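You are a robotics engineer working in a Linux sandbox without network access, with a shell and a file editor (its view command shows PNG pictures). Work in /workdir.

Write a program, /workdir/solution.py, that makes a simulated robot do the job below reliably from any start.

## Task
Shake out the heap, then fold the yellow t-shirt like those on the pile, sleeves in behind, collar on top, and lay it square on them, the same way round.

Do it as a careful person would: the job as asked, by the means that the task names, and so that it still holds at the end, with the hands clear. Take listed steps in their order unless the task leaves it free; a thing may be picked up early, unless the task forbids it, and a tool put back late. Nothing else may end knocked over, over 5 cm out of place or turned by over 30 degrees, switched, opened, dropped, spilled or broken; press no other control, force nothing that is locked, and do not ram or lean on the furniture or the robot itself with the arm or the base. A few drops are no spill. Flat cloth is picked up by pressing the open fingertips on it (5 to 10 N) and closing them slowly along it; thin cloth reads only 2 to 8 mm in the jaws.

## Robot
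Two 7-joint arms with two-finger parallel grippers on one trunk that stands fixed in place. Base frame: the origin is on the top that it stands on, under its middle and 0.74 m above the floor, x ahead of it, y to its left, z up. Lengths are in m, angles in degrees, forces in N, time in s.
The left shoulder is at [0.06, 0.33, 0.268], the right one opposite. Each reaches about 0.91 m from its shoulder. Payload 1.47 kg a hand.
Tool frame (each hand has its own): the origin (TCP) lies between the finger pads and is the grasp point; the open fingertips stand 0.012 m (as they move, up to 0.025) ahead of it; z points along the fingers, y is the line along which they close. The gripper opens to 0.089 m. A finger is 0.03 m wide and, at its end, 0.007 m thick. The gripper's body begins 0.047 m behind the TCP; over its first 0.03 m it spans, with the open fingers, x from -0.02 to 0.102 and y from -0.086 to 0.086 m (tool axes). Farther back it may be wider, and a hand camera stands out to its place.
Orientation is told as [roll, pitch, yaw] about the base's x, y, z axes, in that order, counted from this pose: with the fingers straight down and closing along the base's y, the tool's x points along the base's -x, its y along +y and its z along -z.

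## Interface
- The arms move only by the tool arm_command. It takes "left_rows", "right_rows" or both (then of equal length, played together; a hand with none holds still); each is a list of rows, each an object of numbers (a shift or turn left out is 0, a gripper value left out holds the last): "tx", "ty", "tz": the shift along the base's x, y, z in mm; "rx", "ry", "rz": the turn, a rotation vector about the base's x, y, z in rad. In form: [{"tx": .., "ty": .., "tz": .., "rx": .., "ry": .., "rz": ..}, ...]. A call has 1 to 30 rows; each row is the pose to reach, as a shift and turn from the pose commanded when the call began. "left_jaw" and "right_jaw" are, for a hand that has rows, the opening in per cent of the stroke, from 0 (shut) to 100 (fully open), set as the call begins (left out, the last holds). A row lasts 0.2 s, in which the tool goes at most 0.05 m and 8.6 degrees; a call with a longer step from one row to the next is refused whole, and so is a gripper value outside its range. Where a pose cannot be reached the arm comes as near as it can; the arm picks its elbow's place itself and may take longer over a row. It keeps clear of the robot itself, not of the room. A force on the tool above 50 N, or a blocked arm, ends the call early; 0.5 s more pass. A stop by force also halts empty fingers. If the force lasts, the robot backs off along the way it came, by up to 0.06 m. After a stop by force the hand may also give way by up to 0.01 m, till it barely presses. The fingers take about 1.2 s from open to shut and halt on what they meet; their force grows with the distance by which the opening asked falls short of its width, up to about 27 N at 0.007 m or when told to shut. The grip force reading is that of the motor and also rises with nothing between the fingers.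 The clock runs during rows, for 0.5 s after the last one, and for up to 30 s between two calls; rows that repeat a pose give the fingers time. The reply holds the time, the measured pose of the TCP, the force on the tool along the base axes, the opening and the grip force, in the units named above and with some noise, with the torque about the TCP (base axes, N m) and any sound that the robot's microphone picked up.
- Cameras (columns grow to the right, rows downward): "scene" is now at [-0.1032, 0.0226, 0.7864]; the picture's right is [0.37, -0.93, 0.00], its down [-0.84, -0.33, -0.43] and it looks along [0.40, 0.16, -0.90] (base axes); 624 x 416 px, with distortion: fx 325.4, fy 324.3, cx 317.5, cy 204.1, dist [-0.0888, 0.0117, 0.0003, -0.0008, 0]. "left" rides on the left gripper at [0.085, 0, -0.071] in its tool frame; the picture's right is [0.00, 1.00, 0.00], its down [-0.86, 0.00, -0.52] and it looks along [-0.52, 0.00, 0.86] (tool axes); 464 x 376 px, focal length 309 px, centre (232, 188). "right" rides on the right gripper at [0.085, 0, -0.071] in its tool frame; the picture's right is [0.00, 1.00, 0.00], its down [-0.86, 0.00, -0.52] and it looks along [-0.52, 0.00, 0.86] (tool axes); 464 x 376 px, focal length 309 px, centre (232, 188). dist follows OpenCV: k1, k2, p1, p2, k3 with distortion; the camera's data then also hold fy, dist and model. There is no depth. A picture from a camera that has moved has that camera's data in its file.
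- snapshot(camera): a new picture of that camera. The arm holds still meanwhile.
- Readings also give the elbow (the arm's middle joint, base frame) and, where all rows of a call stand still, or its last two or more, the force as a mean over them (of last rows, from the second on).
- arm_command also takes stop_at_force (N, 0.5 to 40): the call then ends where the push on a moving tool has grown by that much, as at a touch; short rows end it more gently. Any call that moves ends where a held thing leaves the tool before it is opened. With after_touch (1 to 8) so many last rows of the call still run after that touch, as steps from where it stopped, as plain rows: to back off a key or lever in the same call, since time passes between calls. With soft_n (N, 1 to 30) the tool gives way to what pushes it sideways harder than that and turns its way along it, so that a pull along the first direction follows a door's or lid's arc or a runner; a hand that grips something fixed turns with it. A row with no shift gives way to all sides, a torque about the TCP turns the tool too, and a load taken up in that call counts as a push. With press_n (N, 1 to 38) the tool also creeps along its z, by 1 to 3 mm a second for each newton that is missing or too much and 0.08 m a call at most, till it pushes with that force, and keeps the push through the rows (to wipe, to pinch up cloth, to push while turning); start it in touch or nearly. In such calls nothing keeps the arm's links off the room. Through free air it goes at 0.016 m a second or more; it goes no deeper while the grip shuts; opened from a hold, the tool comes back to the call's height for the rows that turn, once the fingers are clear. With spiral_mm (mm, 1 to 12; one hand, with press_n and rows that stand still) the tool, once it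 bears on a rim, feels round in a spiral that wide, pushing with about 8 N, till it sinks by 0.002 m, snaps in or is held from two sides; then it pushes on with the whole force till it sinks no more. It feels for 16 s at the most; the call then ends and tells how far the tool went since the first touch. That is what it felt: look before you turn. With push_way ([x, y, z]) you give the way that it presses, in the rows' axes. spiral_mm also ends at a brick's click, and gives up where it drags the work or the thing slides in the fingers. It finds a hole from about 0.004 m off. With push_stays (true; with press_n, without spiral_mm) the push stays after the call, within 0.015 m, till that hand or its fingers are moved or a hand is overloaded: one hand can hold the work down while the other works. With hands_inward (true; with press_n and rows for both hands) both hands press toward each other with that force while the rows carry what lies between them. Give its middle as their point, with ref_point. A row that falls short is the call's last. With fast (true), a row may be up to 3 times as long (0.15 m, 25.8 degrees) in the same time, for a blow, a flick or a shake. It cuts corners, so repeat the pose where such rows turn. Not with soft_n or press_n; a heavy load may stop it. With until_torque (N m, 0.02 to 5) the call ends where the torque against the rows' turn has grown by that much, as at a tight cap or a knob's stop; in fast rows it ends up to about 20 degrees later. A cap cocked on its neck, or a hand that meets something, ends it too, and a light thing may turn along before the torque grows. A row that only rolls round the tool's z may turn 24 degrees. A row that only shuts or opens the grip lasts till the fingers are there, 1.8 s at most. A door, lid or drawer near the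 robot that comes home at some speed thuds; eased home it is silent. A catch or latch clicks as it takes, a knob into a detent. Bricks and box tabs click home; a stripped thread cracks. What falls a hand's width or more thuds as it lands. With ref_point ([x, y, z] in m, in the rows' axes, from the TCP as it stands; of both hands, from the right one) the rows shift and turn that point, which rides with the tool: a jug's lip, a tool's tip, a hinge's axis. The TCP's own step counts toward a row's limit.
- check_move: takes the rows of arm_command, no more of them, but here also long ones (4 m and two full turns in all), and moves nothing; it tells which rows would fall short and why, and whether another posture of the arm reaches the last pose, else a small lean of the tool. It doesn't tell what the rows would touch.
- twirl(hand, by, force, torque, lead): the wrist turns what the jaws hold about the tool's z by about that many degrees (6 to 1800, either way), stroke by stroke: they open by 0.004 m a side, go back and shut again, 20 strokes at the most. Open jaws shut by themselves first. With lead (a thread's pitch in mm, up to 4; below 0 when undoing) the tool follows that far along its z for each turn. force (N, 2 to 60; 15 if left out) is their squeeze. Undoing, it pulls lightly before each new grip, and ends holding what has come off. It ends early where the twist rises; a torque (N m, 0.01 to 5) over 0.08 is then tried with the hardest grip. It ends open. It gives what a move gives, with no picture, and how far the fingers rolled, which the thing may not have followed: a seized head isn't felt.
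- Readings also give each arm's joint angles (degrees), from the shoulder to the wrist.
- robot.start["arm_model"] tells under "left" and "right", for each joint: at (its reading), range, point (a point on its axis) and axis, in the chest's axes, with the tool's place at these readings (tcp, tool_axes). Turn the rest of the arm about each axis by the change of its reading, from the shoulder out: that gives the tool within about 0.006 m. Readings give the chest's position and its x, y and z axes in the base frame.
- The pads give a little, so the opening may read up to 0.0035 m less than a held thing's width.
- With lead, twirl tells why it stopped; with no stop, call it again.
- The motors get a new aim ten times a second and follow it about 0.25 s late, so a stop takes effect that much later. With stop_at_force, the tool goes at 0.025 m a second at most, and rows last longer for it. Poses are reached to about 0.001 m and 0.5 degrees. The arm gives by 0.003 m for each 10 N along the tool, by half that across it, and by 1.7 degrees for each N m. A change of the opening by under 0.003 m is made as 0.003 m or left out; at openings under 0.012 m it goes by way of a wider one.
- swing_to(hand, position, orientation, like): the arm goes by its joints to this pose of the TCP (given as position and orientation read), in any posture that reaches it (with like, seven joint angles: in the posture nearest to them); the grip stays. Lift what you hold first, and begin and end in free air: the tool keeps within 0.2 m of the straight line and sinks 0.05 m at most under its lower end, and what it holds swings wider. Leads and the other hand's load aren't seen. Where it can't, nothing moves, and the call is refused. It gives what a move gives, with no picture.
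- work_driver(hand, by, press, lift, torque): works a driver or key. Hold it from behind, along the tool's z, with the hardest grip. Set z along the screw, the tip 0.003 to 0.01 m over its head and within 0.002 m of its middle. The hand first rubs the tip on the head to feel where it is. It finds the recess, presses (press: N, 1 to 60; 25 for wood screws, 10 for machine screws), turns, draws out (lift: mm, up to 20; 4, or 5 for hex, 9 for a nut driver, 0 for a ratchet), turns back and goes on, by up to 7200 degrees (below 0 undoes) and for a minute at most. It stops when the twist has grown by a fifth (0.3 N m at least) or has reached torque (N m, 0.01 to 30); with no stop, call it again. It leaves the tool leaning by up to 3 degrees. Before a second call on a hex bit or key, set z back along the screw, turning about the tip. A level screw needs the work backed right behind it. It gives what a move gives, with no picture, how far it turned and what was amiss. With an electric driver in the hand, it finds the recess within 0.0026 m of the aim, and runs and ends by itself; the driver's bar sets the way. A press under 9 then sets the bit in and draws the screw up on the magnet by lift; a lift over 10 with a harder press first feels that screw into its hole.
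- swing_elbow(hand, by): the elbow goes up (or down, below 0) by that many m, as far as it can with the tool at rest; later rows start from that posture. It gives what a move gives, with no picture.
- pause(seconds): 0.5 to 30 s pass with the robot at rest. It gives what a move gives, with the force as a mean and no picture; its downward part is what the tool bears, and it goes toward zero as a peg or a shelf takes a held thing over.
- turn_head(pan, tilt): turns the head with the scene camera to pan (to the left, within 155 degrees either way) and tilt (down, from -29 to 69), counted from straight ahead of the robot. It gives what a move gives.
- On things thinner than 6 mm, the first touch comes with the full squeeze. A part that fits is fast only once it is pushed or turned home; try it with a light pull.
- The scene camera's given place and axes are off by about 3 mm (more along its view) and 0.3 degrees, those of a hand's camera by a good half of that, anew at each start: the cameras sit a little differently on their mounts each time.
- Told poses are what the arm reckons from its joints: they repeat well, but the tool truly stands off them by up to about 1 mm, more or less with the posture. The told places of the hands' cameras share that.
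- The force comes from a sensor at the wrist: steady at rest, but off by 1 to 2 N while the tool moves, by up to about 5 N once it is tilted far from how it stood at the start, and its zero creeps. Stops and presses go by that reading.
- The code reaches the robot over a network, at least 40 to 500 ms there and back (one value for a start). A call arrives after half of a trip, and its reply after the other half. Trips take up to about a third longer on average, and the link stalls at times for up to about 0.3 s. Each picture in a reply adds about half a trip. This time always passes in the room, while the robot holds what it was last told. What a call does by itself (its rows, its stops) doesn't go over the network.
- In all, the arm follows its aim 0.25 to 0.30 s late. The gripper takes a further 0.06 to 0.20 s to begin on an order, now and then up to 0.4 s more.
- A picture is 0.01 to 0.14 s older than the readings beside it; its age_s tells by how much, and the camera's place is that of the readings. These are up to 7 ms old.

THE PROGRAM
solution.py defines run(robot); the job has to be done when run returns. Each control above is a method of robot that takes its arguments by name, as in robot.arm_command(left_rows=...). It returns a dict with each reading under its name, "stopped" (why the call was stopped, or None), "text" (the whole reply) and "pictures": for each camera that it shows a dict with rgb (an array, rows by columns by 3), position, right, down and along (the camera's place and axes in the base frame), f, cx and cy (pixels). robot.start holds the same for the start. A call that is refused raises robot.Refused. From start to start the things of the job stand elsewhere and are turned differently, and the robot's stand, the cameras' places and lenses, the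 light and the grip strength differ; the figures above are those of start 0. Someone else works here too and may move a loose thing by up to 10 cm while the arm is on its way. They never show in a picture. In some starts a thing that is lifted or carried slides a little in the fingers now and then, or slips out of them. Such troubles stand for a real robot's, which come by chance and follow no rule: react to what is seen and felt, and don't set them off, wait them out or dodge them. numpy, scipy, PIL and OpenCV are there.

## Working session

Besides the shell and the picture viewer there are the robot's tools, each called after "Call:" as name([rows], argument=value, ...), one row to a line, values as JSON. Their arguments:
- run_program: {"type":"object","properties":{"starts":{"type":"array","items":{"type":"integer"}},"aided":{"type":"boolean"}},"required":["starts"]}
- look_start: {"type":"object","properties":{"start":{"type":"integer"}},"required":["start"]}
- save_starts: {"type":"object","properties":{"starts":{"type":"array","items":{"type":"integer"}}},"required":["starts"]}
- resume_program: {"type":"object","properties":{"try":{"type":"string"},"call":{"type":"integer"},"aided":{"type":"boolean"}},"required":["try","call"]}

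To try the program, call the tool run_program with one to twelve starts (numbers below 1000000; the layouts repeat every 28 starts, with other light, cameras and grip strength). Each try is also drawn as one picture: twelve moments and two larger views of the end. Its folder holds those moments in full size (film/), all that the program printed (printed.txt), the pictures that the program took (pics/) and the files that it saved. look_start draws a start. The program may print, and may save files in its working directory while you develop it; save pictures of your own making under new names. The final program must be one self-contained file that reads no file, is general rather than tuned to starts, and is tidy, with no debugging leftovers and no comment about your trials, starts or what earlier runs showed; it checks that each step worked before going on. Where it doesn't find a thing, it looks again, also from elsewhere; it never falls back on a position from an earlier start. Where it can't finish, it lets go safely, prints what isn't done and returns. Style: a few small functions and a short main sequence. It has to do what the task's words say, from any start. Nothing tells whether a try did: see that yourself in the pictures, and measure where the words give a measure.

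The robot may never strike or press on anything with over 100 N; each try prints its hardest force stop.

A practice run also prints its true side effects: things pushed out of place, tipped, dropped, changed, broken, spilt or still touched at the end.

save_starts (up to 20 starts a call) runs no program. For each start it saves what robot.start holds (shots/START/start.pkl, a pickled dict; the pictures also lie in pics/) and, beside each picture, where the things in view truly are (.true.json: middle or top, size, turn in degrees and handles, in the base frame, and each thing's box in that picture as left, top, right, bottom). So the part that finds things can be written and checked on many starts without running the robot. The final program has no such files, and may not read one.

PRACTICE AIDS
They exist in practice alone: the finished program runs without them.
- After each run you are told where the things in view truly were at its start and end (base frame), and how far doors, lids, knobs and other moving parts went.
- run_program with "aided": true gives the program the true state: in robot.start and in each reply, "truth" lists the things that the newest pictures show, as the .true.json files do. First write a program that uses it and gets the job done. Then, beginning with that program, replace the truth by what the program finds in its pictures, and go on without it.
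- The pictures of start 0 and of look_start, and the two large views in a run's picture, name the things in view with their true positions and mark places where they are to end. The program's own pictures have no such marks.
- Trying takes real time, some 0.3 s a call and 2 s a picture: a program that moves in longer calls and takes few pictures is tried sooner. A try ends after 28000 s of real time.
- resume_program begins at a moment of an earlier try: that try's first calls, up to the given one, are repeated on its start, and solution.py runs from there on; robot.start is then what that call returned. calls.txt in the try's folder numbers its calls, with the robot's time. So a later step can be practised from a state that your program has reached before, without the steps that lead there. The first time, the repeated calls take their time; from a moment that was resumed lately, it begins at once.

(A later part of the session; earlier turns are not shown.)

```bash
cd /workdir && cat src/d_steps.py src/e_main.py
```

```text
# ---------------------------------------------------------------- holding and laying

def plan_lay(site, span, hang, options, folded=False, angle_cost=lambda angle: 0):
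    """Where to lay cloth that hangs from the hands: the pose at which they end, facing away from the robot,
    and the sense in which they get there. Each option is a sense and the spots that are to be pinched next.
    Folded cloth has to lie level and be let go right at the table."""
    lying = site.cloth_cost + folded * 400 * site.drape
    ending = lack(site.from_edge, 0, 0.04) + folded * lack(site.from_pile, 0.075, 0.012).clip(max=12)
    plans = []
    for sense, next_spots in options:
        covered = lattice(-sense * np.linspace(0, hang, 7), np.linspace(-0.17, 0.17, 9))
        terms = [(lying, covered), (10 * site.drape, covered[-2:]),
                 (ending, lattice([0], np.linspace(-span, span, 9) / 2))]
        for hand, spots in zip(HANDS, next_spots):
            track = lattice(-sense * np.linspace(-0.03, hang, 6), [SIDE[hand] * span / 2])
            terms += [(site.pinch_cost[hand], spots), (2 * site.hand_cost[hand], track)]
        pose, cost = cheapest_pose(terms, (0.4, 0.0), 0.36, 0.01, np.arange(-70, 71, 5),
                                   lambda angle: 0.15 * (angle / 60) ** 4 + angle_cost(angle))
        plans.append((cost, pose, sense))
    return min(plans, key=lambda plan: plan[0])[1:]


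def hover_over(arms, pinches, line, ends):
    """Bring the hands above their pinches, turned so that the wrists can follow the pair to this line
    and over these ends, and so that the cameras are out of the way."""
    left, right = (pinches[hand][:2] for hand in HANDS)
    turning = line - 90 - wrap(azimuth(left - right) - 90)

    def strain(hand, turn):
        start = wrist_turn(hand, pinches[hand], turn)
        bearings = [azimuth(end + SIDE[hand] * unit(line) * length(left - right) / 2 - SHOULDER[hand][:2])
                    for end in ends]
        most = max(abs(start), *(abs(start + turning + wrap(turn - start - bearing)) for bearing in bearings))
        camera = pinches[hand][:2] + 0.1 * unit(turn)
        crowded = min(length(camera - (left + right) / 2) + 0.05, length(camera)) < 0.1
        return most + 60 * crowded + 1000 * (most > 168)

    choices = product(*(pinches[hand][2] + np.array([90, -90]) for hand in HANDS))
    for turns in sorted(choices, key=lambda turns: sum(map(strain, HANDS, turns))):
        if sum(map(strain, HANDS, turns)) < 1000 and all(
                arms.swing(hand, [*pinches[hand][:2], HOVER, turn, 0, 0])
                and arms.can_reach(hand, [*pinches[hand][:2], 0.005, turn, 0, 0]) for hand, turn in zip(HANDS, turns)):
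            return
        arms.park()
    raise Setback("the hands cannot get to the cloth")


def bring_hand(arms, site, spot, turns):
    """Bring the better placed hand above the spot, with its camera toward one of these sides; gives that hand."""
    for hand in sorted(HANDS, key=lambda hand: at(site.hand_cost[hand], spot)):
        for turn in sorted(turns, key=lambda turn: abs(wrist_turn(hand, spot, turn))):
            if arms.swing(hand, [*spot, HOVER, turn, 0, 0]):
                return hand
    raise Setback("no hand can get there")


def pinch(arms, site, shirt, spots, opening, two_layers=None):
    """Press the open fingertips on the cloth and close them along it, again if they catch too little.
    One hand may be named that has to catch two layers."""
    for tries_left in (2, 1, 0):
        heights = {hand: at(site.floor, spot) + 0.008 for hand, spot in spots.items()}
        arms.move({hand: [*spot, heights[hand]] for hand, spot in spots.items()}, jaw=opening)
        arms.stay(spots, 7 if max(heights.values()) < 0.025 else 24, press_n=8)
        arms.stay(spots, 4, jaw=0, press_n=8)
        thin = tries_left and two_layers in spots and arms.reading[two_layers + "_finger_gap"] < 0.0042
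        spots = {hand: spot + 0.006 * unit(azimuth(centre_of(shirt.mask) - spot)) for hand, spot in spots.items()
                 if not arms.holds(hand) or (thin and hand == two_layers)}
        if not spots:
            return
        arms.stay(spots, 1, jaw=opening)
        arms.shift(spots, [0, 0, 0.04])
    raise Setback("the fingers did not catch the cloth")


def take(arms, site, shirt, pinches, line, ends, opening, two_layers=None):
    arms.stay(HANDS, 1, jaw=opening)
    hover_over(arms, pinches, line, ends)
    site.check_unmoved()
    pinch(arms, site, shirt, {hand: pinches[hand][:2] for hand in HANDS}, opening, two_layers)


def check_held(arms):
    if not all(map(arms.holds, HANDS)):
        raise Setback("the cloth slipped out of the fingers")


def pull_taut(arms, most, force):
    """Draw the hands apart until the cloth between them pulls, then ease off."""
    check_held(arms)
    arms.raise_elbows()
    middle, line, span = arms.pair()
    if most > span:
        arms.carry([[*middle, line, most]], step=0.01, stop_at_force=force)
        middle, line, span = arms.pair()
        arms.carry([[*middle, line, span - 0.008]])


def shake(arms):
    swing = np.array([*unit(arms.pair()[1] - 90) * 0.03, 0, 0, 0, 0])
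    strokes = (1, 1, -1, -1, 1, 1, -1, -1, 0, 0, 0)
    arms.play({hand: [arms.way[hand] + stroke * swing for stroke in strokes] for hand in HANDS}, fast=True)
    check_held(arms)


def let_go(arms, way):
    """Open a little and stroke on, which lays the pinched ridges flat, then rise."""
    arms.stay(HANDS, 1, jaw=25)
    arms.shift(HANDS, [*way * 0.035, 0], step=0.015)
    arms.shift(HANDS, [0, 0, 0.04], step=0.02)
    withdraw(arms, HANDS)


def withdraw(arms, hands):
    """Open the fingers wide and rise clear of everything, as far as the arms can."""
    with suppress(Setback):
        arms.move({hand: [*arms.way[hand][:2], max(arms.way[hand][2], HOVER)] for hand in hands}, jaw=100)


def lay(arms, site, pose, sense, hang):
    """Let the lower edge touch down and draw the hands down and away from it, toward the pose.
    Each hand keeps clear of what lies under its half of the cloth."""
    middle, _, span = arms.pair()
    along = -sense * np.linspace(hang, 0, int(hang / 0.005))
    swept = place(pose, lattice(along, np.linspace(span / 2, -span / 2, 16))).reshape(len(along), 2, 8, 2)
    ground, floor = (at(chart, swept).max(axis=2) for chart in (site.drape, site.floor))
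    hanging = hang - np.r_[0, np.cumsum(np.hypot(np.diff(along), np.diff(ground.mean(axis=1))))]
    path = []
    for index in np.flatnonzero(hanging > -0.004)[::-6][::-1]:
        left, right = np.maximum(ground[index] + hanging[index] + min(hanging[index], 0.02), floor[index])
        path.append([*place(pose, (along[index], 0)), (left + right) / 2, pose[2] + 90,
                     span - 0.2 * abs(left - right), left - right])
    arms.carry([[*path[0][:2], max(middle[2], path[0][2]), pose[2] + 90], *path], step=0.045)
    check_held(arms)
    let_go(arms, sense * unit(pose[2]))


def draw_out(arms, site, hand):
    """Lay cloth that hangs from one hand down in a long strip across a free part of the table."""
    terms = [(site.pinch_cost[hand], lattice([-0.03, 0.03], [0.2 * side])) for hand, side in SIDE.items()]
    pose, _ = cheapest_pose([*terms, (site.cloth_cost, lattice([-0.06, 0.06], np.linspace(-0.2, 0.2, 9)))],
                            STAGE, 0.24, 0.02, np.arange(-60, 61, 10))
    start, end = place(pose, [(0, -0.15 * SIDE[hand]), (0, 0.21 * SIDE[hand])])
    arms.move({hand: [[*arms.way[hand][:2], HIGH], [*start, HIGH]]})
    arms.raise_elbows()
    arms.move({hand: [[*start, 0.38], [*end, at(site.floor, end) + 0.02]]})


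def put_down(arms, site):
    """Let go of whatever is held; cloth that hangs is first laid on the table."""
    arms.sync(HANDS)
    hanging = [hand for hand in HANDS if arms.holds(hand) and arms.way[hand][2] > 0.04]
    for hand in sorted(HANDS, key=lambda hand: hand in hanging[:1]):
        with suppress(Setback):
            if hand in hanging[:1]:
                draw_out(arms, site, hand)
        with suppress(Setback):
            arms.stay([hand], 1, jaw=max(40, min(arms.reading[hand + "_finger_gap"] * 1100, 100)))
            arms.shift([hand], [0, 0, 0.03])
        withdraw(arms, [hand])
        arms.park([hand])


def pluck(arms, site, shirt):
    """Take the shirt with one hand and draw it out, so that it leaves the pile and its corners come apart."""
    rim = GRID[np.abs(depth_inside(shirt.mask) - 0.014) < CELL]
    spot = rim[at(np.minimum(*site.pinch_cost.values()), rim).argmin()]
    if lies_on_pile(site, shirt):
        spot = place(site.pile, (0.04, 0))
    hand = bring_hand(arms, site, spot, closing_way(site, spot, 90)[2] + np.array([90, -90]))
    pinch(arms, site, shirt, {hand: spot}, 35)
    arms.shift([hand], [0, 0, 0.1])
    put_down(arms, site)


# ---------------------------------------------------------------- shaking out

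def tips_of(mask):
    """The corners of the mask's outline and how pointed each is: 0 on a straight edge, 1 at a right angle."""
    border = GRID[tuple(contour_of(mask)[:, 0, ::-1].T)]
    walked = np.cumsum(length(border - np.roll(border, 1, axis=0)))
    sharpness = (0.52 - at(blur(mask, 0.016), border)) / 0.24
    tips = [sharpness.argmax()]
    for index in np.argsort(-sharpness):
        apart = np.abs(walked[tips] - walked[index])
        if sharpness[index] > 0.3 and (np.minimum(apart, walked[-1] - apart) > 0.058).all():
            tips.append(index)
    return border[tips], sharpness[tips]


def grain_of(shirt):
    """The way in which most of the cloth's folds run."""
    slope_x, slope_y = np.gradient(blur(np.log(shirt.view.sum(axis=-1) + 10), 0.002))
    slopes = (slope_x + 1j * slope_y)[depth_inside(shirt.mask) > 0.012]
    return 90 + np.angle(np.sum(slopes ** 2 / (np.abs(slopes) + 1e-9)), deg=True) / 2


def by_hands(site, first, second):
    """The two spots shared out between the hands, and what that costs."""
    options = []
    for left, right in ((first, second), (second, first)):
        crossed = lack(-abs(wrap(azimuth(left[:2] - right[:2]) - 95)), -60, 40)
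        cost = at(site.pinch_cost["left"], left[:2]) + at(site.pinch_cost["right"], right[:2]) + crossed
        options.append(({"left": left, "right": right}, float(cost)))
    return min(options, key=lambda option: option[1])


def hem_likeness(mask, first, second):
    """How well the cloth from these two tips inward fills a strip as wide as the hem, from 0 to 1."""
    span = length(first - second)
    edge = np.array([*(first + second) / 2, azimuth(first - second) + 90])
    points = lattice(np.arange(-0.035, 0.16, 0.01), np.arange(-0.07, span + 0.07, 0.01) - span / 2)
    strip = (points[..., 0] > 0) & (np.abs(points[..., 1]) < span / 2)
    cloth = at(mask, place(edge, points * (np.sign(local(edge, centre_of(mask))[0]), 1)))
    return (cloth & strip).sum() / (cloth | strip).sum() - 2 * max(abs(span - 0.3) - 0.03, 0)


def choose_corners(site, shirt, held, spread):
    """A spot at a corner for each hand, and whether these look like the hem's. Of a heap the pointed ends
    of its folds are taken. Once the shirt has hung open, the tips that hung lowest are true corners."""
    tips, sharpness = tips_of(shirt.mask)
    drop = np.zeros(len(tips)) if held is None else np.abs(local([*held[0], azimuth(held[0] - held[1])], tips)[:, 1])
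    kept = np.zeros(len(tips), bool) if held is None else length(tips[:, None] - held).min(axis=1) < 0.07
    trust = np.maximum(1 + (drop - drop.max()) / 0.1, 0.4 * kept)
    grain, options = grain_of(shirt), []
    for pair in map(list, combinations(range(len(tips)), 2)):
        between = np.subtract(*tips[pair])
        spots, cost = by_hands(site, *(centre_of(shirt.mask & (length(GRID - tip) < 0.028)) for tip in tips[pair]))
        if spread or drop.max() > 0.17:
            hem = hem_likeness(shirt.mask, *tips[pair])
            merit = (5 * max(hem, 0.5) + 0.5 * sharpness[pair].clip(max=1).sum() - 2 * abs(length(between) - WIDTH)
                     + (0 if spread else 1.5 * trust[pair].sum() - 9 * kept[pair].all()) - lack(-cost, -2, 2))
        else:
            hem, askew = 0, np.sin(np.radians(azimuth(between) - grain)) ** 12
            merit = (length(between) / WIDTH) ** 3 + 3 * sharpness[pair].clip(max=0.67).sum() - askew - lack(-cost, -9, 3)
        if length(between) > 0.19:
            options.append((merit, spots, hem > 0.75))
    if not options:
        raise Setback("no two corners lie far enough apart")
    return max(options, key=lambda option: option[0])[1:]


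def closing_way(site, spot, line):
    """The pinch at this spot: the fingers close along the line unless one would land on the pile."""
    terms = [(lack(site.from_pile, 0.04, 0.02), lattice([-0.025, 0.025], [-0.012, 0.012]))]
    return cheapest_pose(terms, spot, 0, 1, line + np.arange(-90, 90, 15),
                         lambda angle: 0.3 * np.sin(np.radians(angle - line)) ** 2)[0]


def shake_out(arms, site, shirt, held, spread, turn_over):
    """Lift the shirt by two corners, shake it and lay it down; gives where these corners now lie."""
    spots, is_hem = choose_corners(site, shirt, held, spread)
    between = spots["left"] - spots["right"]
    line, room = azimuth(between), between * max(0.183 / length(between) - 1, 0) / 2
    pinches = {hand: closing_way(site, spots[hand] + SIDE[hand] * room, line) for hand in HANDS}
    take(arms, site, shirt, pinches, 90, [STAGE], 35)
    middle, line, _ = arms.pair()
    toward = centre_of(shirt.mask) - middle[:2]
    arms.carry([[*middle[:2] + 0.6 * toward, 0.1 + length(toward), line], [*STAGE, HIGH, np.clip(line, 70, 110)]])
    pull_taut(arms, 0.6, 2.0)
    shake(arms)
    span = arms.pair()[2]
    hang, senses = 0.26 if span > 0.37 else 0.4, [1, -1]
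    if is_hem and span < 0.35:
        turning = np.sign(toward @ unit(line - 90))
        senses = [turning if turn_over else 1]
        next_spots = np.array([(0.165 - 0.02 * senses[0] * turning, 0.125)])
    elif 0.37 < span < 0.45:
        next_spots = np.array([(hang - 0.025, 0.11), (hang - 0.025, 0.19)])
    else:
        next_spots = np.array([(hang - 0.04, 0.06), (0, span / 2)])
    options = [(sense, [next_spots * (-sense, side) for side in SIDE.values()]) for sense in senses]
    pose, sense = plan_lay(site, span, hang, options)
    lay(arms, site, pose, sense, hang)
    return place(pose, [(0, span / 2), (0, -span / 2)])


# ---------------------------------------------------------------- folding

def find_flat(site, shirt):
    """The pose of the place for the fold across, pointing to the collar, if the shirt lies spread out face up;
    and whether it lies spread out face down instead."""
    if area_of(shirt.mask) < 0.62 * AREA:
        return None, False
    fits = []
    for scale in (0.85, 0.92, 0.99):
        pose, match = fit_outline(shirt.mask, [line * (scale, 1) for line in FLAT_OUTLINE], 0.064, site.table)
        seam, clearness = find_seam(shirt.view, shirt.mask, pose, 0.22 * scale - 0.065)
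        fits.append((clearness > 0.68, match, np.array([*place(pose, (seam[0] - SEAM_TO_FOLD, 0)), pose[2]])))
    face_up, match, flat = max(fits, key=lambda fit: fit[:2])
    if face_up and match > 0.45:
        return flat, False
    return None, match > 0.68 and area_of(shirt.mask) > 0.72 * AREA


def reach_over_pile(site, first, across):
    """How far the arms reach to lay a crease there, the first hand holding the collar's end."""
    return max(length(place(site.pile, (0.085 if hand == first else -0.1, across)) - SHOULDER[hand][:2])
               for hand in HANDS)


def collar_hand(site):
    """The hand that can best hold the collar's end while the shirt is laid across the pile."""
    def cost(hand):
        reach = max(reach_over_pile(site, hand, across) for across in (-CREASE, CREASE))
        return (wrap(site.pile[2] - 180 + 90 * SIDE[hand]) / 100) ** 4 + lack(-reach, -0.7, 0.14)
    return min(HANDS, key=cost)


def crease_sides(site):
    """The long sides of the pile on which the hands may end: the nearer one, and the other if it is in easy reach."""
    reach = {side: reach_over_pile(site, collar_hand(site), side * CREASE) for side in (-1, 1)}
    return [side for side in reach if reach[side] < 0.72 or reach[side] <= reach[-side]]


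def crease_spots(side, first, fold=0):
    """Where each hand holds a side crease of the shirt folded in half."""
    return np.array([(fold + (0.185 if hand == first else 0.012), side * CREASE) for hand in HANDS])


def middle_pinches(site, shirt, flat):
    """A pinch on the fold across near each side edge."""
    pinches = []
    for side, edge in zip((-1, 1), extent(shirt.mask, flat, 1, -0.03, 0.015)):
        spots = place(flat, [(0, side * across) for across in np.linspace(0.1, min(side * edge - 0.019, 0.143), 20)])
        pinches.append(np.array([*spots[max((at(site.from_edge, spots) > 0.028).sum() - 1, 0)], flat[2]]))
    return by_hands(site, *pinches)


def fold_in_half(arms, site, shirt, flat):
    """Lift the shirt by its middle and lay it down with the collar's half on top; gives the way to the collar."""
    pinches, _ = middle_pinches(site, shirt, flat)
    left, right = (pinches[hand][:2] for hand in HANDS)
    sense = -np.sign(unit(azimuth(left - right) - 90) @ unit(flat[2]))
    hang, first = 0.215, collar_hand(site)
    held_at = (0.03, local(flat, (left + right) / 2)[1])
    options = [(sense, -sense * (crease_spots(side, first) - held_at)) for side in crease_sides(site)]
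    pose, _ = plan_lay(site, length(left - right), hang, options, True,
                       lambda angle: (wrap(angle + 90 * sense + 90 * SIDE[first] - 90) / 85) ** 6)
    take(arms, site, shirt, pinches, pose[2] + 90, [pose[:2], place(pose, (-sense * hang, 0))], 50)
    middle, line, _ = arms.pair()
    arms.carry([[*middle[:2], hang + 0.1, line]], step=0.03)
    pull_taut(arms, WIDTH, 1.5)
    lay(arms, site, pose, sense, hang)
    return azimuth(-sense * unit(pose[2]))


def find_half(site, shirt, heading):
    """The pose of the fold below the collar, pointing to it, if the shirt lies in half with the collar on top."""
    if not 0.38 < area_of(shirt.mask) / AREA < 0.64:
        return None
    pose, match = fit_outline(shirt.mask, HALF_OUTLINE, 0.16, site.table, heading + np.arange(-40, 41, 4))
    seam, clearness = find_seam(shirt.view, shirt.mask, pose, SEAM_TO_FOLD)
    half = np.array([*place(pose, (0, seam[1] / 2)), pose[2]])
    fold, top = extent(shirt.mask, half, 0, 0, CREASE)
    return half if match > 0.5 and clearness > 0.65 and abs(top - fold - PILE_LENGTH) < 0.028 else None


def slide_pile(arms, site, by):
    """Push the board sideways with the open fingertips."""
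    way = np.sign(by) * unit(site.pile[2] + 90)
    start, before = site.pile[:2] - way * (BOARD_WIDTH / 2 + 0.045), site.pile
    hand = bring_hand(arms, site, start, [azimuth(-way)])
    arms.move({hand: [*start, -0.009]}, jaw=100, step=0.03)
    arms.shift([hand], [*way * (abs(by) + 0.03), 0], step=0.01)
    arms.shift([hand], [*-way * 0.03, 0])
    withdraw(arms, [hand])
    arms.park()
    site.pile = before + [*way * abs(by), 0]
    site.measure_pile()
    site.slid += local(before, site.pile[:2])[1]


def pile_slide(site, shirt):
    """How far the pile has to be drawn sideways for the arms to reach its far side; 0 if cloth lies in the way."""
    reach = {side: reach_over_pile(site, collar_hand(site), side * CREASE) for side in (-1, 1)}
    near, excess = min(reach, key=reach.get), max(reach.values()) - 0.84
    by = near * min(1.1 * excess, 0.13)
    swept = place(site.pile, lattice(np.linspace(-0.14, 0.14, 15), np.linspace(0, by + near * 0.13, 15)))
    return by if excess > 0.03 and not at(shirt.mask, swept).any() else 0


def lay_on_pile(arms, site, shirt, pose, spots, shift, opening):
    """Lift the shirt by a side crease, turn its other side under on the pile and lay the rest over it.
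    The spots are in the frame of the pose, which points to the collar; the whole way is shifted along the pile
    and toward the held side."""
    first, side = collar_hand(site), np.sign(spots[0, 1])
    line = 90 + wrap(site.pile[2] + 90 * SIDE[first] - 180)

    def over(across, height, twist=0):
        return [*place(site.pile, (shift[0], side * (across + shift[1]))), PILE_TOP + height, line - side * twist]

    path = [over(0.06, 0.35, 4), over(-0.097, 0.18, 4), over(0.048, 0.028), over(0.068, 0.018)]
    pinches = {hand: np.array([*place(pose, spot), pose[2] + 90]) for hand, spot in zip(HANDS, spots)}
    take(arms, site, shirt, pinches, line, [np.array(point[:2]) for point in path], opening, first)
    middle, start_line, _ = arms.pair()
    inward = -side * unit(pose[2] + 90)
    arms.carry([[*middle[:2] + inward * 0.06, middle[2] + 0.2, start_line], [*middle[:2] + inward * 0.08, 0.41]],
               step=0.03)
    arms.raise_elbows()
    arms.carry(path[:1])
    shake(arms)
    arms.stay(HANDS, 8)
    arms.carry(path[1:], step=0.02)
    let_go(arms, side * unit(site.pile[2] + 90))
    arms.park()
    pat_flat(arms, site, -side)


def fold_onto_pile(arms, site, shirt, half):
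    """Take the half by the side crease that suits the arms best and lay it on the pile; gives that side."""
    site.measure_pile()
    first = collar_hand(site)
    side = min((-1, 1), key=lambda side: lack(-reach_over_pile(site, first, side * CREASE), -0.62, 0.1) + sum(
        at(site.pinch_cost[hand], spot) for hand, spot in zip(HANDS, place(half, crease_spots(side, first)))))
    spots = crease_spots(side, first, extent(shirt.mask, half, 0, side * CREASE, 0.02)[0])
    offset = spots[:, 0].mean() - extent(shirt.mask, half, 0, 0, CREASE)[1] / 2 + 0.013
    lay_on_pile(arms, site, shirt, half, spots, (offset, 0), 50)
    return side


def lay_again(arms, site, packet, side):
    """Take the packet up from the pile by the crease that was held before, and lay it anew."""
    fold = extent(packet.mask, site.pile, 0, side * 0.06, 0.012)[0]
    spots = crease_spots(side, collar_hand(site), fold + 0.004) * (1, 0.9)
    lay_on_pile(arms, site, packet, site.pile, spots, (-0.004, 0.008), 38)


def pat_flat(arms, site, side):
    """Press down the crease that was turned under, which stands higher than the pinched one."""
    spots = place(site.pile, [(-0.015, side * 0.068), (-0.05, side * 0.064)])
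    hand = bring_hand(arms, site, spots[0], site.pile[2] + np.array([90, -90]))
    for spot in spots:
        arms.move({hand: [[*spot, PILE_TOP + 0.065], [*spot, PILE_TOP + 0.015]]}, jaw=60)
        arms.stay([hand], 7, press_n=7)
        arms.shift([hand], [0, 0, 0.055])
    withdraw(arms, [hand])


# ---------------------------------------------------------------- finishing

def lies_on_pile(site, shirt):
    return area_of(shirt.mask) < 0.42 * AREA and (site.from_pile[shirt.mask] < 0.04).mean() > 0.75


def as_packet(site, shirt):
    """The shirt seen at the height at which it lies on the pile."""
    view = from_above(shirt.picture, PILE_TOP + 0.018)
    return Shirt(filled(contour_of(is_yellow(view, site))), view, shirt.picture)


def jutting(site, packet):
    """Where cloth sticks out most from the packet's sides or bottom: a pose on the pile's edge that points
    outward, and by how much."""
    found = []
    for turn, half, offsets in ((90, PILE_WIDTH / 2, np.arange(-0.08, 0.096, 0.006)),
                                (180, PILE_LENGTH / 2, np.arange(-0.084, 0.085, 0.006)),
                                (270, PILE_WIDTH / 2, np.arange(-0.095, 0.08, 0.006))):
        pose = site.pile + [0, 0, turn]
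        edge = np.array([extent(packet.mask, pose, 0, offset, 0.004)[1] for offset in offsets])
        beyond = edge - np.clip(np.percentile(edge, 40), half - 0.006, half + 0.008)
        offset = offsets[beyond > beyond.max() - 0.002]
        found.append((beyond.max(), np.array([*place(pose, (half, offset[len(offset) // 2])), pose[2]])))
    return max(found, key=lambda jut: jut[0])


def tuck_in(arms, site, pose, by):
    """Scoop cloth that sticks out there back over the pile's edge with the closed fingers."""
    start, edge, brink, end = place(pose, [(by + 0.035, 0), (0.016, 0), (0.006, 0), (-0.007, 0)])
    hand = bring_hand(arms, site, start, pose[2] + np.array([90, -90]))
    arms.stay([hand], 1, jaw=0)
    arms.move({hand: [*start, PILE_TOP - 0.006]})
    arms.move({hand: [[*edge, PILE_TOP - 0.004], *([*spot, PILE_TOP + 0.005] for spot in (brink, end, start))]},
              step=0.01)
    arms.move({hand: [*start, HOVER]})
    withdraw(arms, [hand])


def is_neat(site, packet):
    """Whether the packet's edges follow those of the pile and its collar shows in the middle."""
    ends = [extent(packet.mask, site.pile, 0, across, 0.02) for across in (-0.045, 0.045)]
    sides = [extent(packet.mask, site.pile, 1, along, 0.02) for along in (-0.07, 0, 0.06)]
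    error = max(np.abs(np.multiply(edges, (-1, 1)) - size / 2).max()
                for edges, size in ((ends, PILE_LENGTH), (sides, PILE_WIDTH)))
    seam, clearness = find_seam(packet.view, packet.mask, site.pile, PILE_LENGTH / 2 - 0.07)
    return (error < 0.025 and site.from_pile[packet.mask].max() < 0.027 and jutting(site, packet)[0] < 0.014
            and clearness > 0.55 and abs(seam[1]) < 0.025)


def square_up(arms, site, shirt):
    """Tuck in what sticks out of the shirt on the pile; gives whether it then lies neatly."""
    for _ in range(3):
        by, pose = jutting(site, as_packet(site, shirt))
        if not 0.007 < by < 0.04:
            break
        tuck_in(arms, site, pose, by)
        shirt = site.look()
    return is_neat(site, as_packet(site, shirt))


# ---------------------------------------------------------------- the job

def fold(arms, site):
    """Look, take the step that the shirt's state calls for, and look again; gives whether the job is done."""
    held, heading, setbacks = None, None, 0
    for holds_left in range(HOLDS, -1, -1):
        try:
            shirt = site.look()
            if lies_on_pile(site, shirt) and square_up(arms, site, shirt):
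                return True
            if holds_left < (8 if lies_on_pile(site, shirt) else 1):
                break
            half = None if heading is None else find_half(site, shirt, heading)
            flat, face_down = find_flat(site, shirt)
            if lies_on_pile(site, shirt) or setbacks >= 2:
                held, heading = None, None
                pluck(arms, site, shirt)
            elif half is not None and pile_slide(site, shirt):
                slide_pile(arms, site, pile_slide(site, shirt))
            elif half is not None:
                fold_onto_pile(arms, site, shirt, half)
            elif flat is not None and middle_pinches(site, shirt, flat)[1] < 5:
                held, heading = None, fold_in_half(arms, site, shirt, flat)
            else:
                held, heading = shake_out(arms, site, shirt, held, face_down or flat is not None, face_down), None
            setbacks = 0
        except Setback as problem:
            print("Trying again:", problem)
            setbacks += 1
            if any(map(arms.holds, HANDS)):
                held = None
            put_down(arms, site)
    return False


def run(robot):
    arms = Arms(robot)
    try:
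        site = Site(arms)
        done = fold(arms, site)
        if abs(site.slid) > 0.015:
            slide_pile(arms, site, -site.slid)
            done = done and is_neat(site, as_packet(site, site.look()))
        print("Done: the shirt lies folded on the pile." if done else "Not done: the shirt is not neatly on the pile.")
    except Setback as problem:
        withdraw(arms, HANDS)
        print("Not done:", problem)
```

```bash
cd /workdir && cat src/harness.py src/devrun.py src/exp4.py src/stereo.py tmp/sub.py tmp/packets.py tmp/t_q.py; ls runs | tail -30
```

```text
# ================================================================ practice harness
import os, time, pickle, traceback
LOG = open("log.txt", "w"); T0 = time.time(); START = int(os.getcwd().split("start")[-1]) if "start" in os.getcwd() else 0
class Spy:
    def __init__(s, r): s.r = r; s.start = r.start; s.Refused = r.Refused; s.t = 0; s.truth = r.start.get("truth"); s.n = 0; s.all = {}
    def __getattr__(s, name):
        def call(**k):
            s.n += 1
            try: rep = getattr(s.r, name)(**k)
            except s.r.Refused as e:
                log("REFUSED", name, rnd(k) if name == "swing_to" else "", e); raise
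            s.t = rep.get("time_s", s.t)
            if name == "snapshot" and rep.get("truth"):
                for t in rep["truth"]: s.all[t["name"]] = t
                s.truth = list(s.all.values())
            extra = [l for l in rep["text"].splitlines() if not l.startswith(("time_s", "left_", "right_", "chest", "head", "left joints", "right joints", "truth", "every row", "taken")) and "changed by as much" not in l]
            if extra and name != "snapshot": log("  TEXT", name, str(extra)[:400])
            return rep
        return call
SPY = None
def log(*a): print("[%d %.0f r%.0f]" % (SPY.n, SPY.t, time.time() - T0), *a, file=LOG, flush=True)
def rnd(v):
    if isinstance(v, dict): return {k: rnd(x) for k, x in v.items()}
    if isinstance(v, (list, tuple)): return [rnd(x) for x in v]
    if isinstance(v, (np.ndarray, float, np.floating)): return np.round(np.asarray(v, float), 3).tolist() if np.size(v) < 30 else "..."
    return v
def state(arms, tag):
    L = arms.reading
    log(tag, *["%s %s gap=%.4f F=%s q=%s |" % (h[0], np.round(arms.way[h], 3).tolist(), L[h + "_finger_gap"], L[h + "_wrist_force"], np.round(L[h + "_joint angles"]).astype(int).tolist()) for h in HANDS])
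def truth(name="yellow t-shirt"):
    for t in SPY.truth or []:
        if t["name"] == name: return t
def traced(name, before=False, after=False):
    f = globals()[name]
    def g(*a, **k):
        if before: state(a[0], "before " + name)
        r = f(*a, **k)
        if after: state(a[0], "after " + name)
        if not before and not after: log(name, "->", rnd(r))
        return r
    globals()[name] = g
for n in ("plan_lay", "find_flat", "find_half", "fit_outline", "find_seam", "middle_pinches", "choose_corners", "is_neat", "jutting"): traced(n)
for n in ("pinch", "pull_taut"): traced(n, after=True)
for n in ("let_go", "put_down"): traced(n, before=True)
_re = Arms.raise_elbows
def raise_elbows(arms):
    q = [np.round(arms.reading[h + "_joint angles"][:4]).tolist() for h in HANDS]; _re(arms)
    p = [np.round(arms.reading[h + "_joint angles"][:4]).tolist() for h in HANDS]
    if p != q: log("elbows", q, p)
Arms.raise_elbows = raise_elbows
_stay = Arms.stay
def stay(arms, hands, rows, **k):
    _stay(arms, hands, rows, **k)
    if k.get("jaw") == 0: log("closed", {h: (arms.reading[h + "_finger_gap"], round(arms.way[h][2], 3)) for h in hands})
Arms.stay = stay
_init = Setback.__init__
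def init(self, *a): _init(self, *a); log("SETBACK", a, [f.name + ":%d" % f.lineno for f in traceback.extract_stack()[-7:-1]])
Setback.__init__ = init
LOOKS = []
_look = Site.look
def look(site, *a, **k):
    shirt = _look(site, *a, **k); t = truth()
    log("LOOK", len(LOOKS), "area %.2f" % (area_of(shirt.mask) / AREA), "pile", rnd(site.pile), {k: t[k] for k in ("top_z", "lies_open")} if t else "",
        [(u["name"].split()[-2][:4], u["centre"][:2], round(u["yaw"] + 90)) for u in SPY.truth or [] if u["name"] != "yellow t-shirt" and "yaw" in u])
    LOOKS.append(dict(shirt=np.packbits(shirt.mask), picture=dict(shirt.picture), truth=SPY.truth, pile=site.pile, table=np.packbits(site.table), call=SPY.n, pinches=None))
    pickle.dump(LOOKS, open("looks.pkl", "wb"))
    return shirt
Site.look = look
_take = take
def take(arms, site, shirt, pinches, *a, **k):
    log("TAKE", rnd(pinches), rnd(a[0])); LOOKS[-1]["pinches"] = pinches; LOOKS[-1]["pile2"] = site.pile; pickle.dump(LOOKS, open("looks.pkl", "wb"))
    return _take(arms, site, shirt, pinches, *a, **k)

HOLDS = 11
_run = run
def run(robot):
    global SPY
    SPY = Spy(robot)
    try: _run(SPY)
    except Exception as e:
        log(traceback.format_exc()); print("aborted", repr(e))
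_fop = fold_onto_pile
def fold_onto_pile(arms, site, shirt, half):
    side = _fop(arms, site, shirt, half)
    for k in range(2):
        shirt = site.look()
        lay_again(arms, site, as_packet(site, shirt), side)
    return side
PAIRS = []
def stereo(arms, site, tag):
    spot = site.pile[:2]; pics = []
    hand = min(HANDS, key=lambda hand: abs(length(spot - SHOULDER[hand][:2]) - 0.45))
    turn = azimuth(spot - SHOULDER[hand][:2]); lean = unit(turn) * CAMERA_TILT
    for k, off in enumerate((-0.05, 0.0, 0.05)):
        tip = np.array([*spot + unit(turn + 90) * off - unit(turn) * 0.03, 0.36]) - tool_rotation(turn, lean).apply(CAMERA)
        if k == 0: assert arms.swing(hand, [*tip, turn, *lean])
        else: arms.move({hand: tip}, jaw=100); arms.stay([hand], 2)
        pics.append(dict(arms.picture(hand)))
    PAIRS.append((tag, site.pile, pics, truth())); pickle.dump(PAIRS, open("stereo.pkl", "wb"))
    log("STEREO", tag, truth() and truth()["top_z"])
    arms.park([hand])
def sub(path, old, new):
    s=open(path).read(); assert s.count(old)==1,(path,old,s.count(old)); open(path,'w').write(s.replace(old,new))
def swap(path, start, end, new):
    s=open(path).read(); i=s.index(start); j=s.index(end,i+1) if end else len(s); open(path,'w').write(s[:i]+new+s[j:])
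A,B,C,D,E,H='src/a_base.py','src/b_arms.py','src/c_see.py','src/d_steps.py','src/e_main.py','src/harness.py'
"""packets.py PATTERN: last look of each run in the true pile frame"""
import sys; sys.path.insert(0,'/workdir/tmp')
from t_see import *
ims=[]
for d in sorted(glob.glob('/workdir/runs/'+sys.argv[1])):
    try: Ls=pickle.load(open(d+'/looks.pkl','rb'))
    except Exception: continue
    for i,L in enumerate(Ls):
        s=site_from(L); sh=reshirt(L,s)
        if not lies_on_pile(s,sh): continue
        red=[t for t in (L['truth'] or []) if t['name'].startswith('folded red')]
        pose=np.array([*red[0]['centre'][:2],red[0]['yaw']+90]) if red else s.pile
        px=0.0008; N=390; a=(np.arange(N)-N/2)*px
        pts=place(pose,np.stack(np.meshgrid(-a,-a,indexing='ij'),-1))
        v=from_above_pts(L['picture'],0.07,pts); v=v*200/np.percentile(v[150:240,150:240,0],60)
        im=np.ascontiguousarray(v.clip(0,255).astype(np.uint8)[...,::-1])
        P=lambda q:np.rint((N/2-np.asarray(q)/px)[...,::-1]).astype(np.int32)
        for g,col in ((0,(255,255,255)),(0.025,(255,0,0))): cv2.polylines(im,[P(np.array([(1,1),(1,-1),(-1,-1),(-1,1)])*(PILE_LENGTH/2+g,PILE_WIDTH/2+g))],True,col,1)
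        txt=d.split('/')[-1].replace('start','')+':%d'%i
        if L['truth']:
            t=ty(L); txt+=' top%.3f '%t['top_z']+str(np.round(local(pose,t['centre'][:2]),3))
            for k,p in enumerate(t['own_corners']): cv2.circle(im,tuple(P(local(pose,p[:2])).tolist()),3,[(255,0,0),(255,160,0),(0,0,255),(160,0,255)][k],-1)
            cv2.circle(im,tuple(P(local(pose,t['neck'][:2])).tolist()),3,(0,0,0),-1)
        cv2.putText(im,txt,(3,13),0,0.48,(255,255,255),1); cv2.putText(im,('neat' if is_neat(s,as_packet(s,sh)) else 'NOT neat')+' jut %.3f'%jutting(s,as_packet(s,sh))[0],(3,N-6),0,0.5,(255,255,255),1); ims.append(im)
W=min(5,len(ims)); ims+=[ims[0]*0]*(-len(ims)%W)
cv2.imwrite('/workdir/tmp/a.png',np.vstack([np.hstack(ims[i:i+W]) for i in range(0,len(ims),W)]))
import sys; sys.path.insert(0,'/workdir/tmp')
from t_see import *
def feats(s,p):
    q=local(s.pile,GRID)
    b=np.log(p.view[...,:2].sum(-1)+10); inner=(depth_inside(p.mask)>0.007)&(q[...,0]<0.03)
    w=blur(p.mask&(depth_inside(p.mask)>0.004),0.006)+1e-6; base=blur(b*(depth_inside(p.mask)>0.004),0.006)/w
    d=np.abs(blur(b,0.0015)-base)[inner]
    pts=local(s.pile,GRID[p.mask])
    sides=np.percentile([extent(p.mask,s.pile,1,a,0.005) for a in np.arange(-0.07,0.07,0.01)],50,axis=0); bottom=np.median([extent(p.mask,s.pile,0,a,0.005)[0] for a in np.arange(-0.05,0.051,0.01)])
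    cut=max(length(pts-(bottom,e)).min() for e in sides)
    return cut,np.percentile(d,99.3),sides,bottom
R=[]
for pat in sys.argv[1:]:
  for d in sorted(glob.glob('/workdir/runs/'+pat)):
    try: Ls=pickle.load(open(d+'/looks.pkl','rb'))
    except Exception: continue
    for i,L in enumerate(Ls):
        s=site_from(L); sh=reshirt(L,s)
        if lies_on_pile(s,sh):
            p=as_packet(s,sh); f=feats(s,p); px=0.0016; N=170; a=(np.arange(N)-N/2)*px
            v=from_above_pts(L['picture'],0.07,place(s.pile,np.stack(np.meshgrid(-a,-a,indexing='ij'),-1))); v=v*200/np.percentile(v[60:110,60:110,0],60)
            im=np.ascontiguousarray(v.clip(0,255).astype(np.uint8)[...,::-1])
            cv2.putText(im,'%s:%d c%.0f w%.0f j%.0f'%(d[-3:],i,f[0]*1000,f[1]*1000,jutting(s,p)[0]*1000),(2,10),0,0.4,(255,255,255),1); R.append((max(f[0]/0.02,f[1]/0.05),im))
R.sort(key=lambda r:r[0]); ims=[r[1] for r in R]; W=11; ims+=[ims[0]*0]*(-len(ims)%W)
cv2.imwrite('/workdir/tmp/a.png',np.vstack([np.hstack(ims[i:i+W]) for i in range(0,len(ims),W)]))
026_start294
026_start295
027_start286
028_start286
029_start286
030_start296
030_start297
030_start299
030_start302
030_start304
030_start305
030_start306
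030_start309
030_start312
030_start314
030_start315
030_start319
031_start319
032_start311
032_start313
032_start316
032_start317
032_start320
032_start326
032_start328
032_start329
032_start331
032_start335
032_start336
032_start338
```

```bash
cd /workdir && cp -r src src_v5 && python3 tmp/packets.py '030*'
```

```text
(no output)
```

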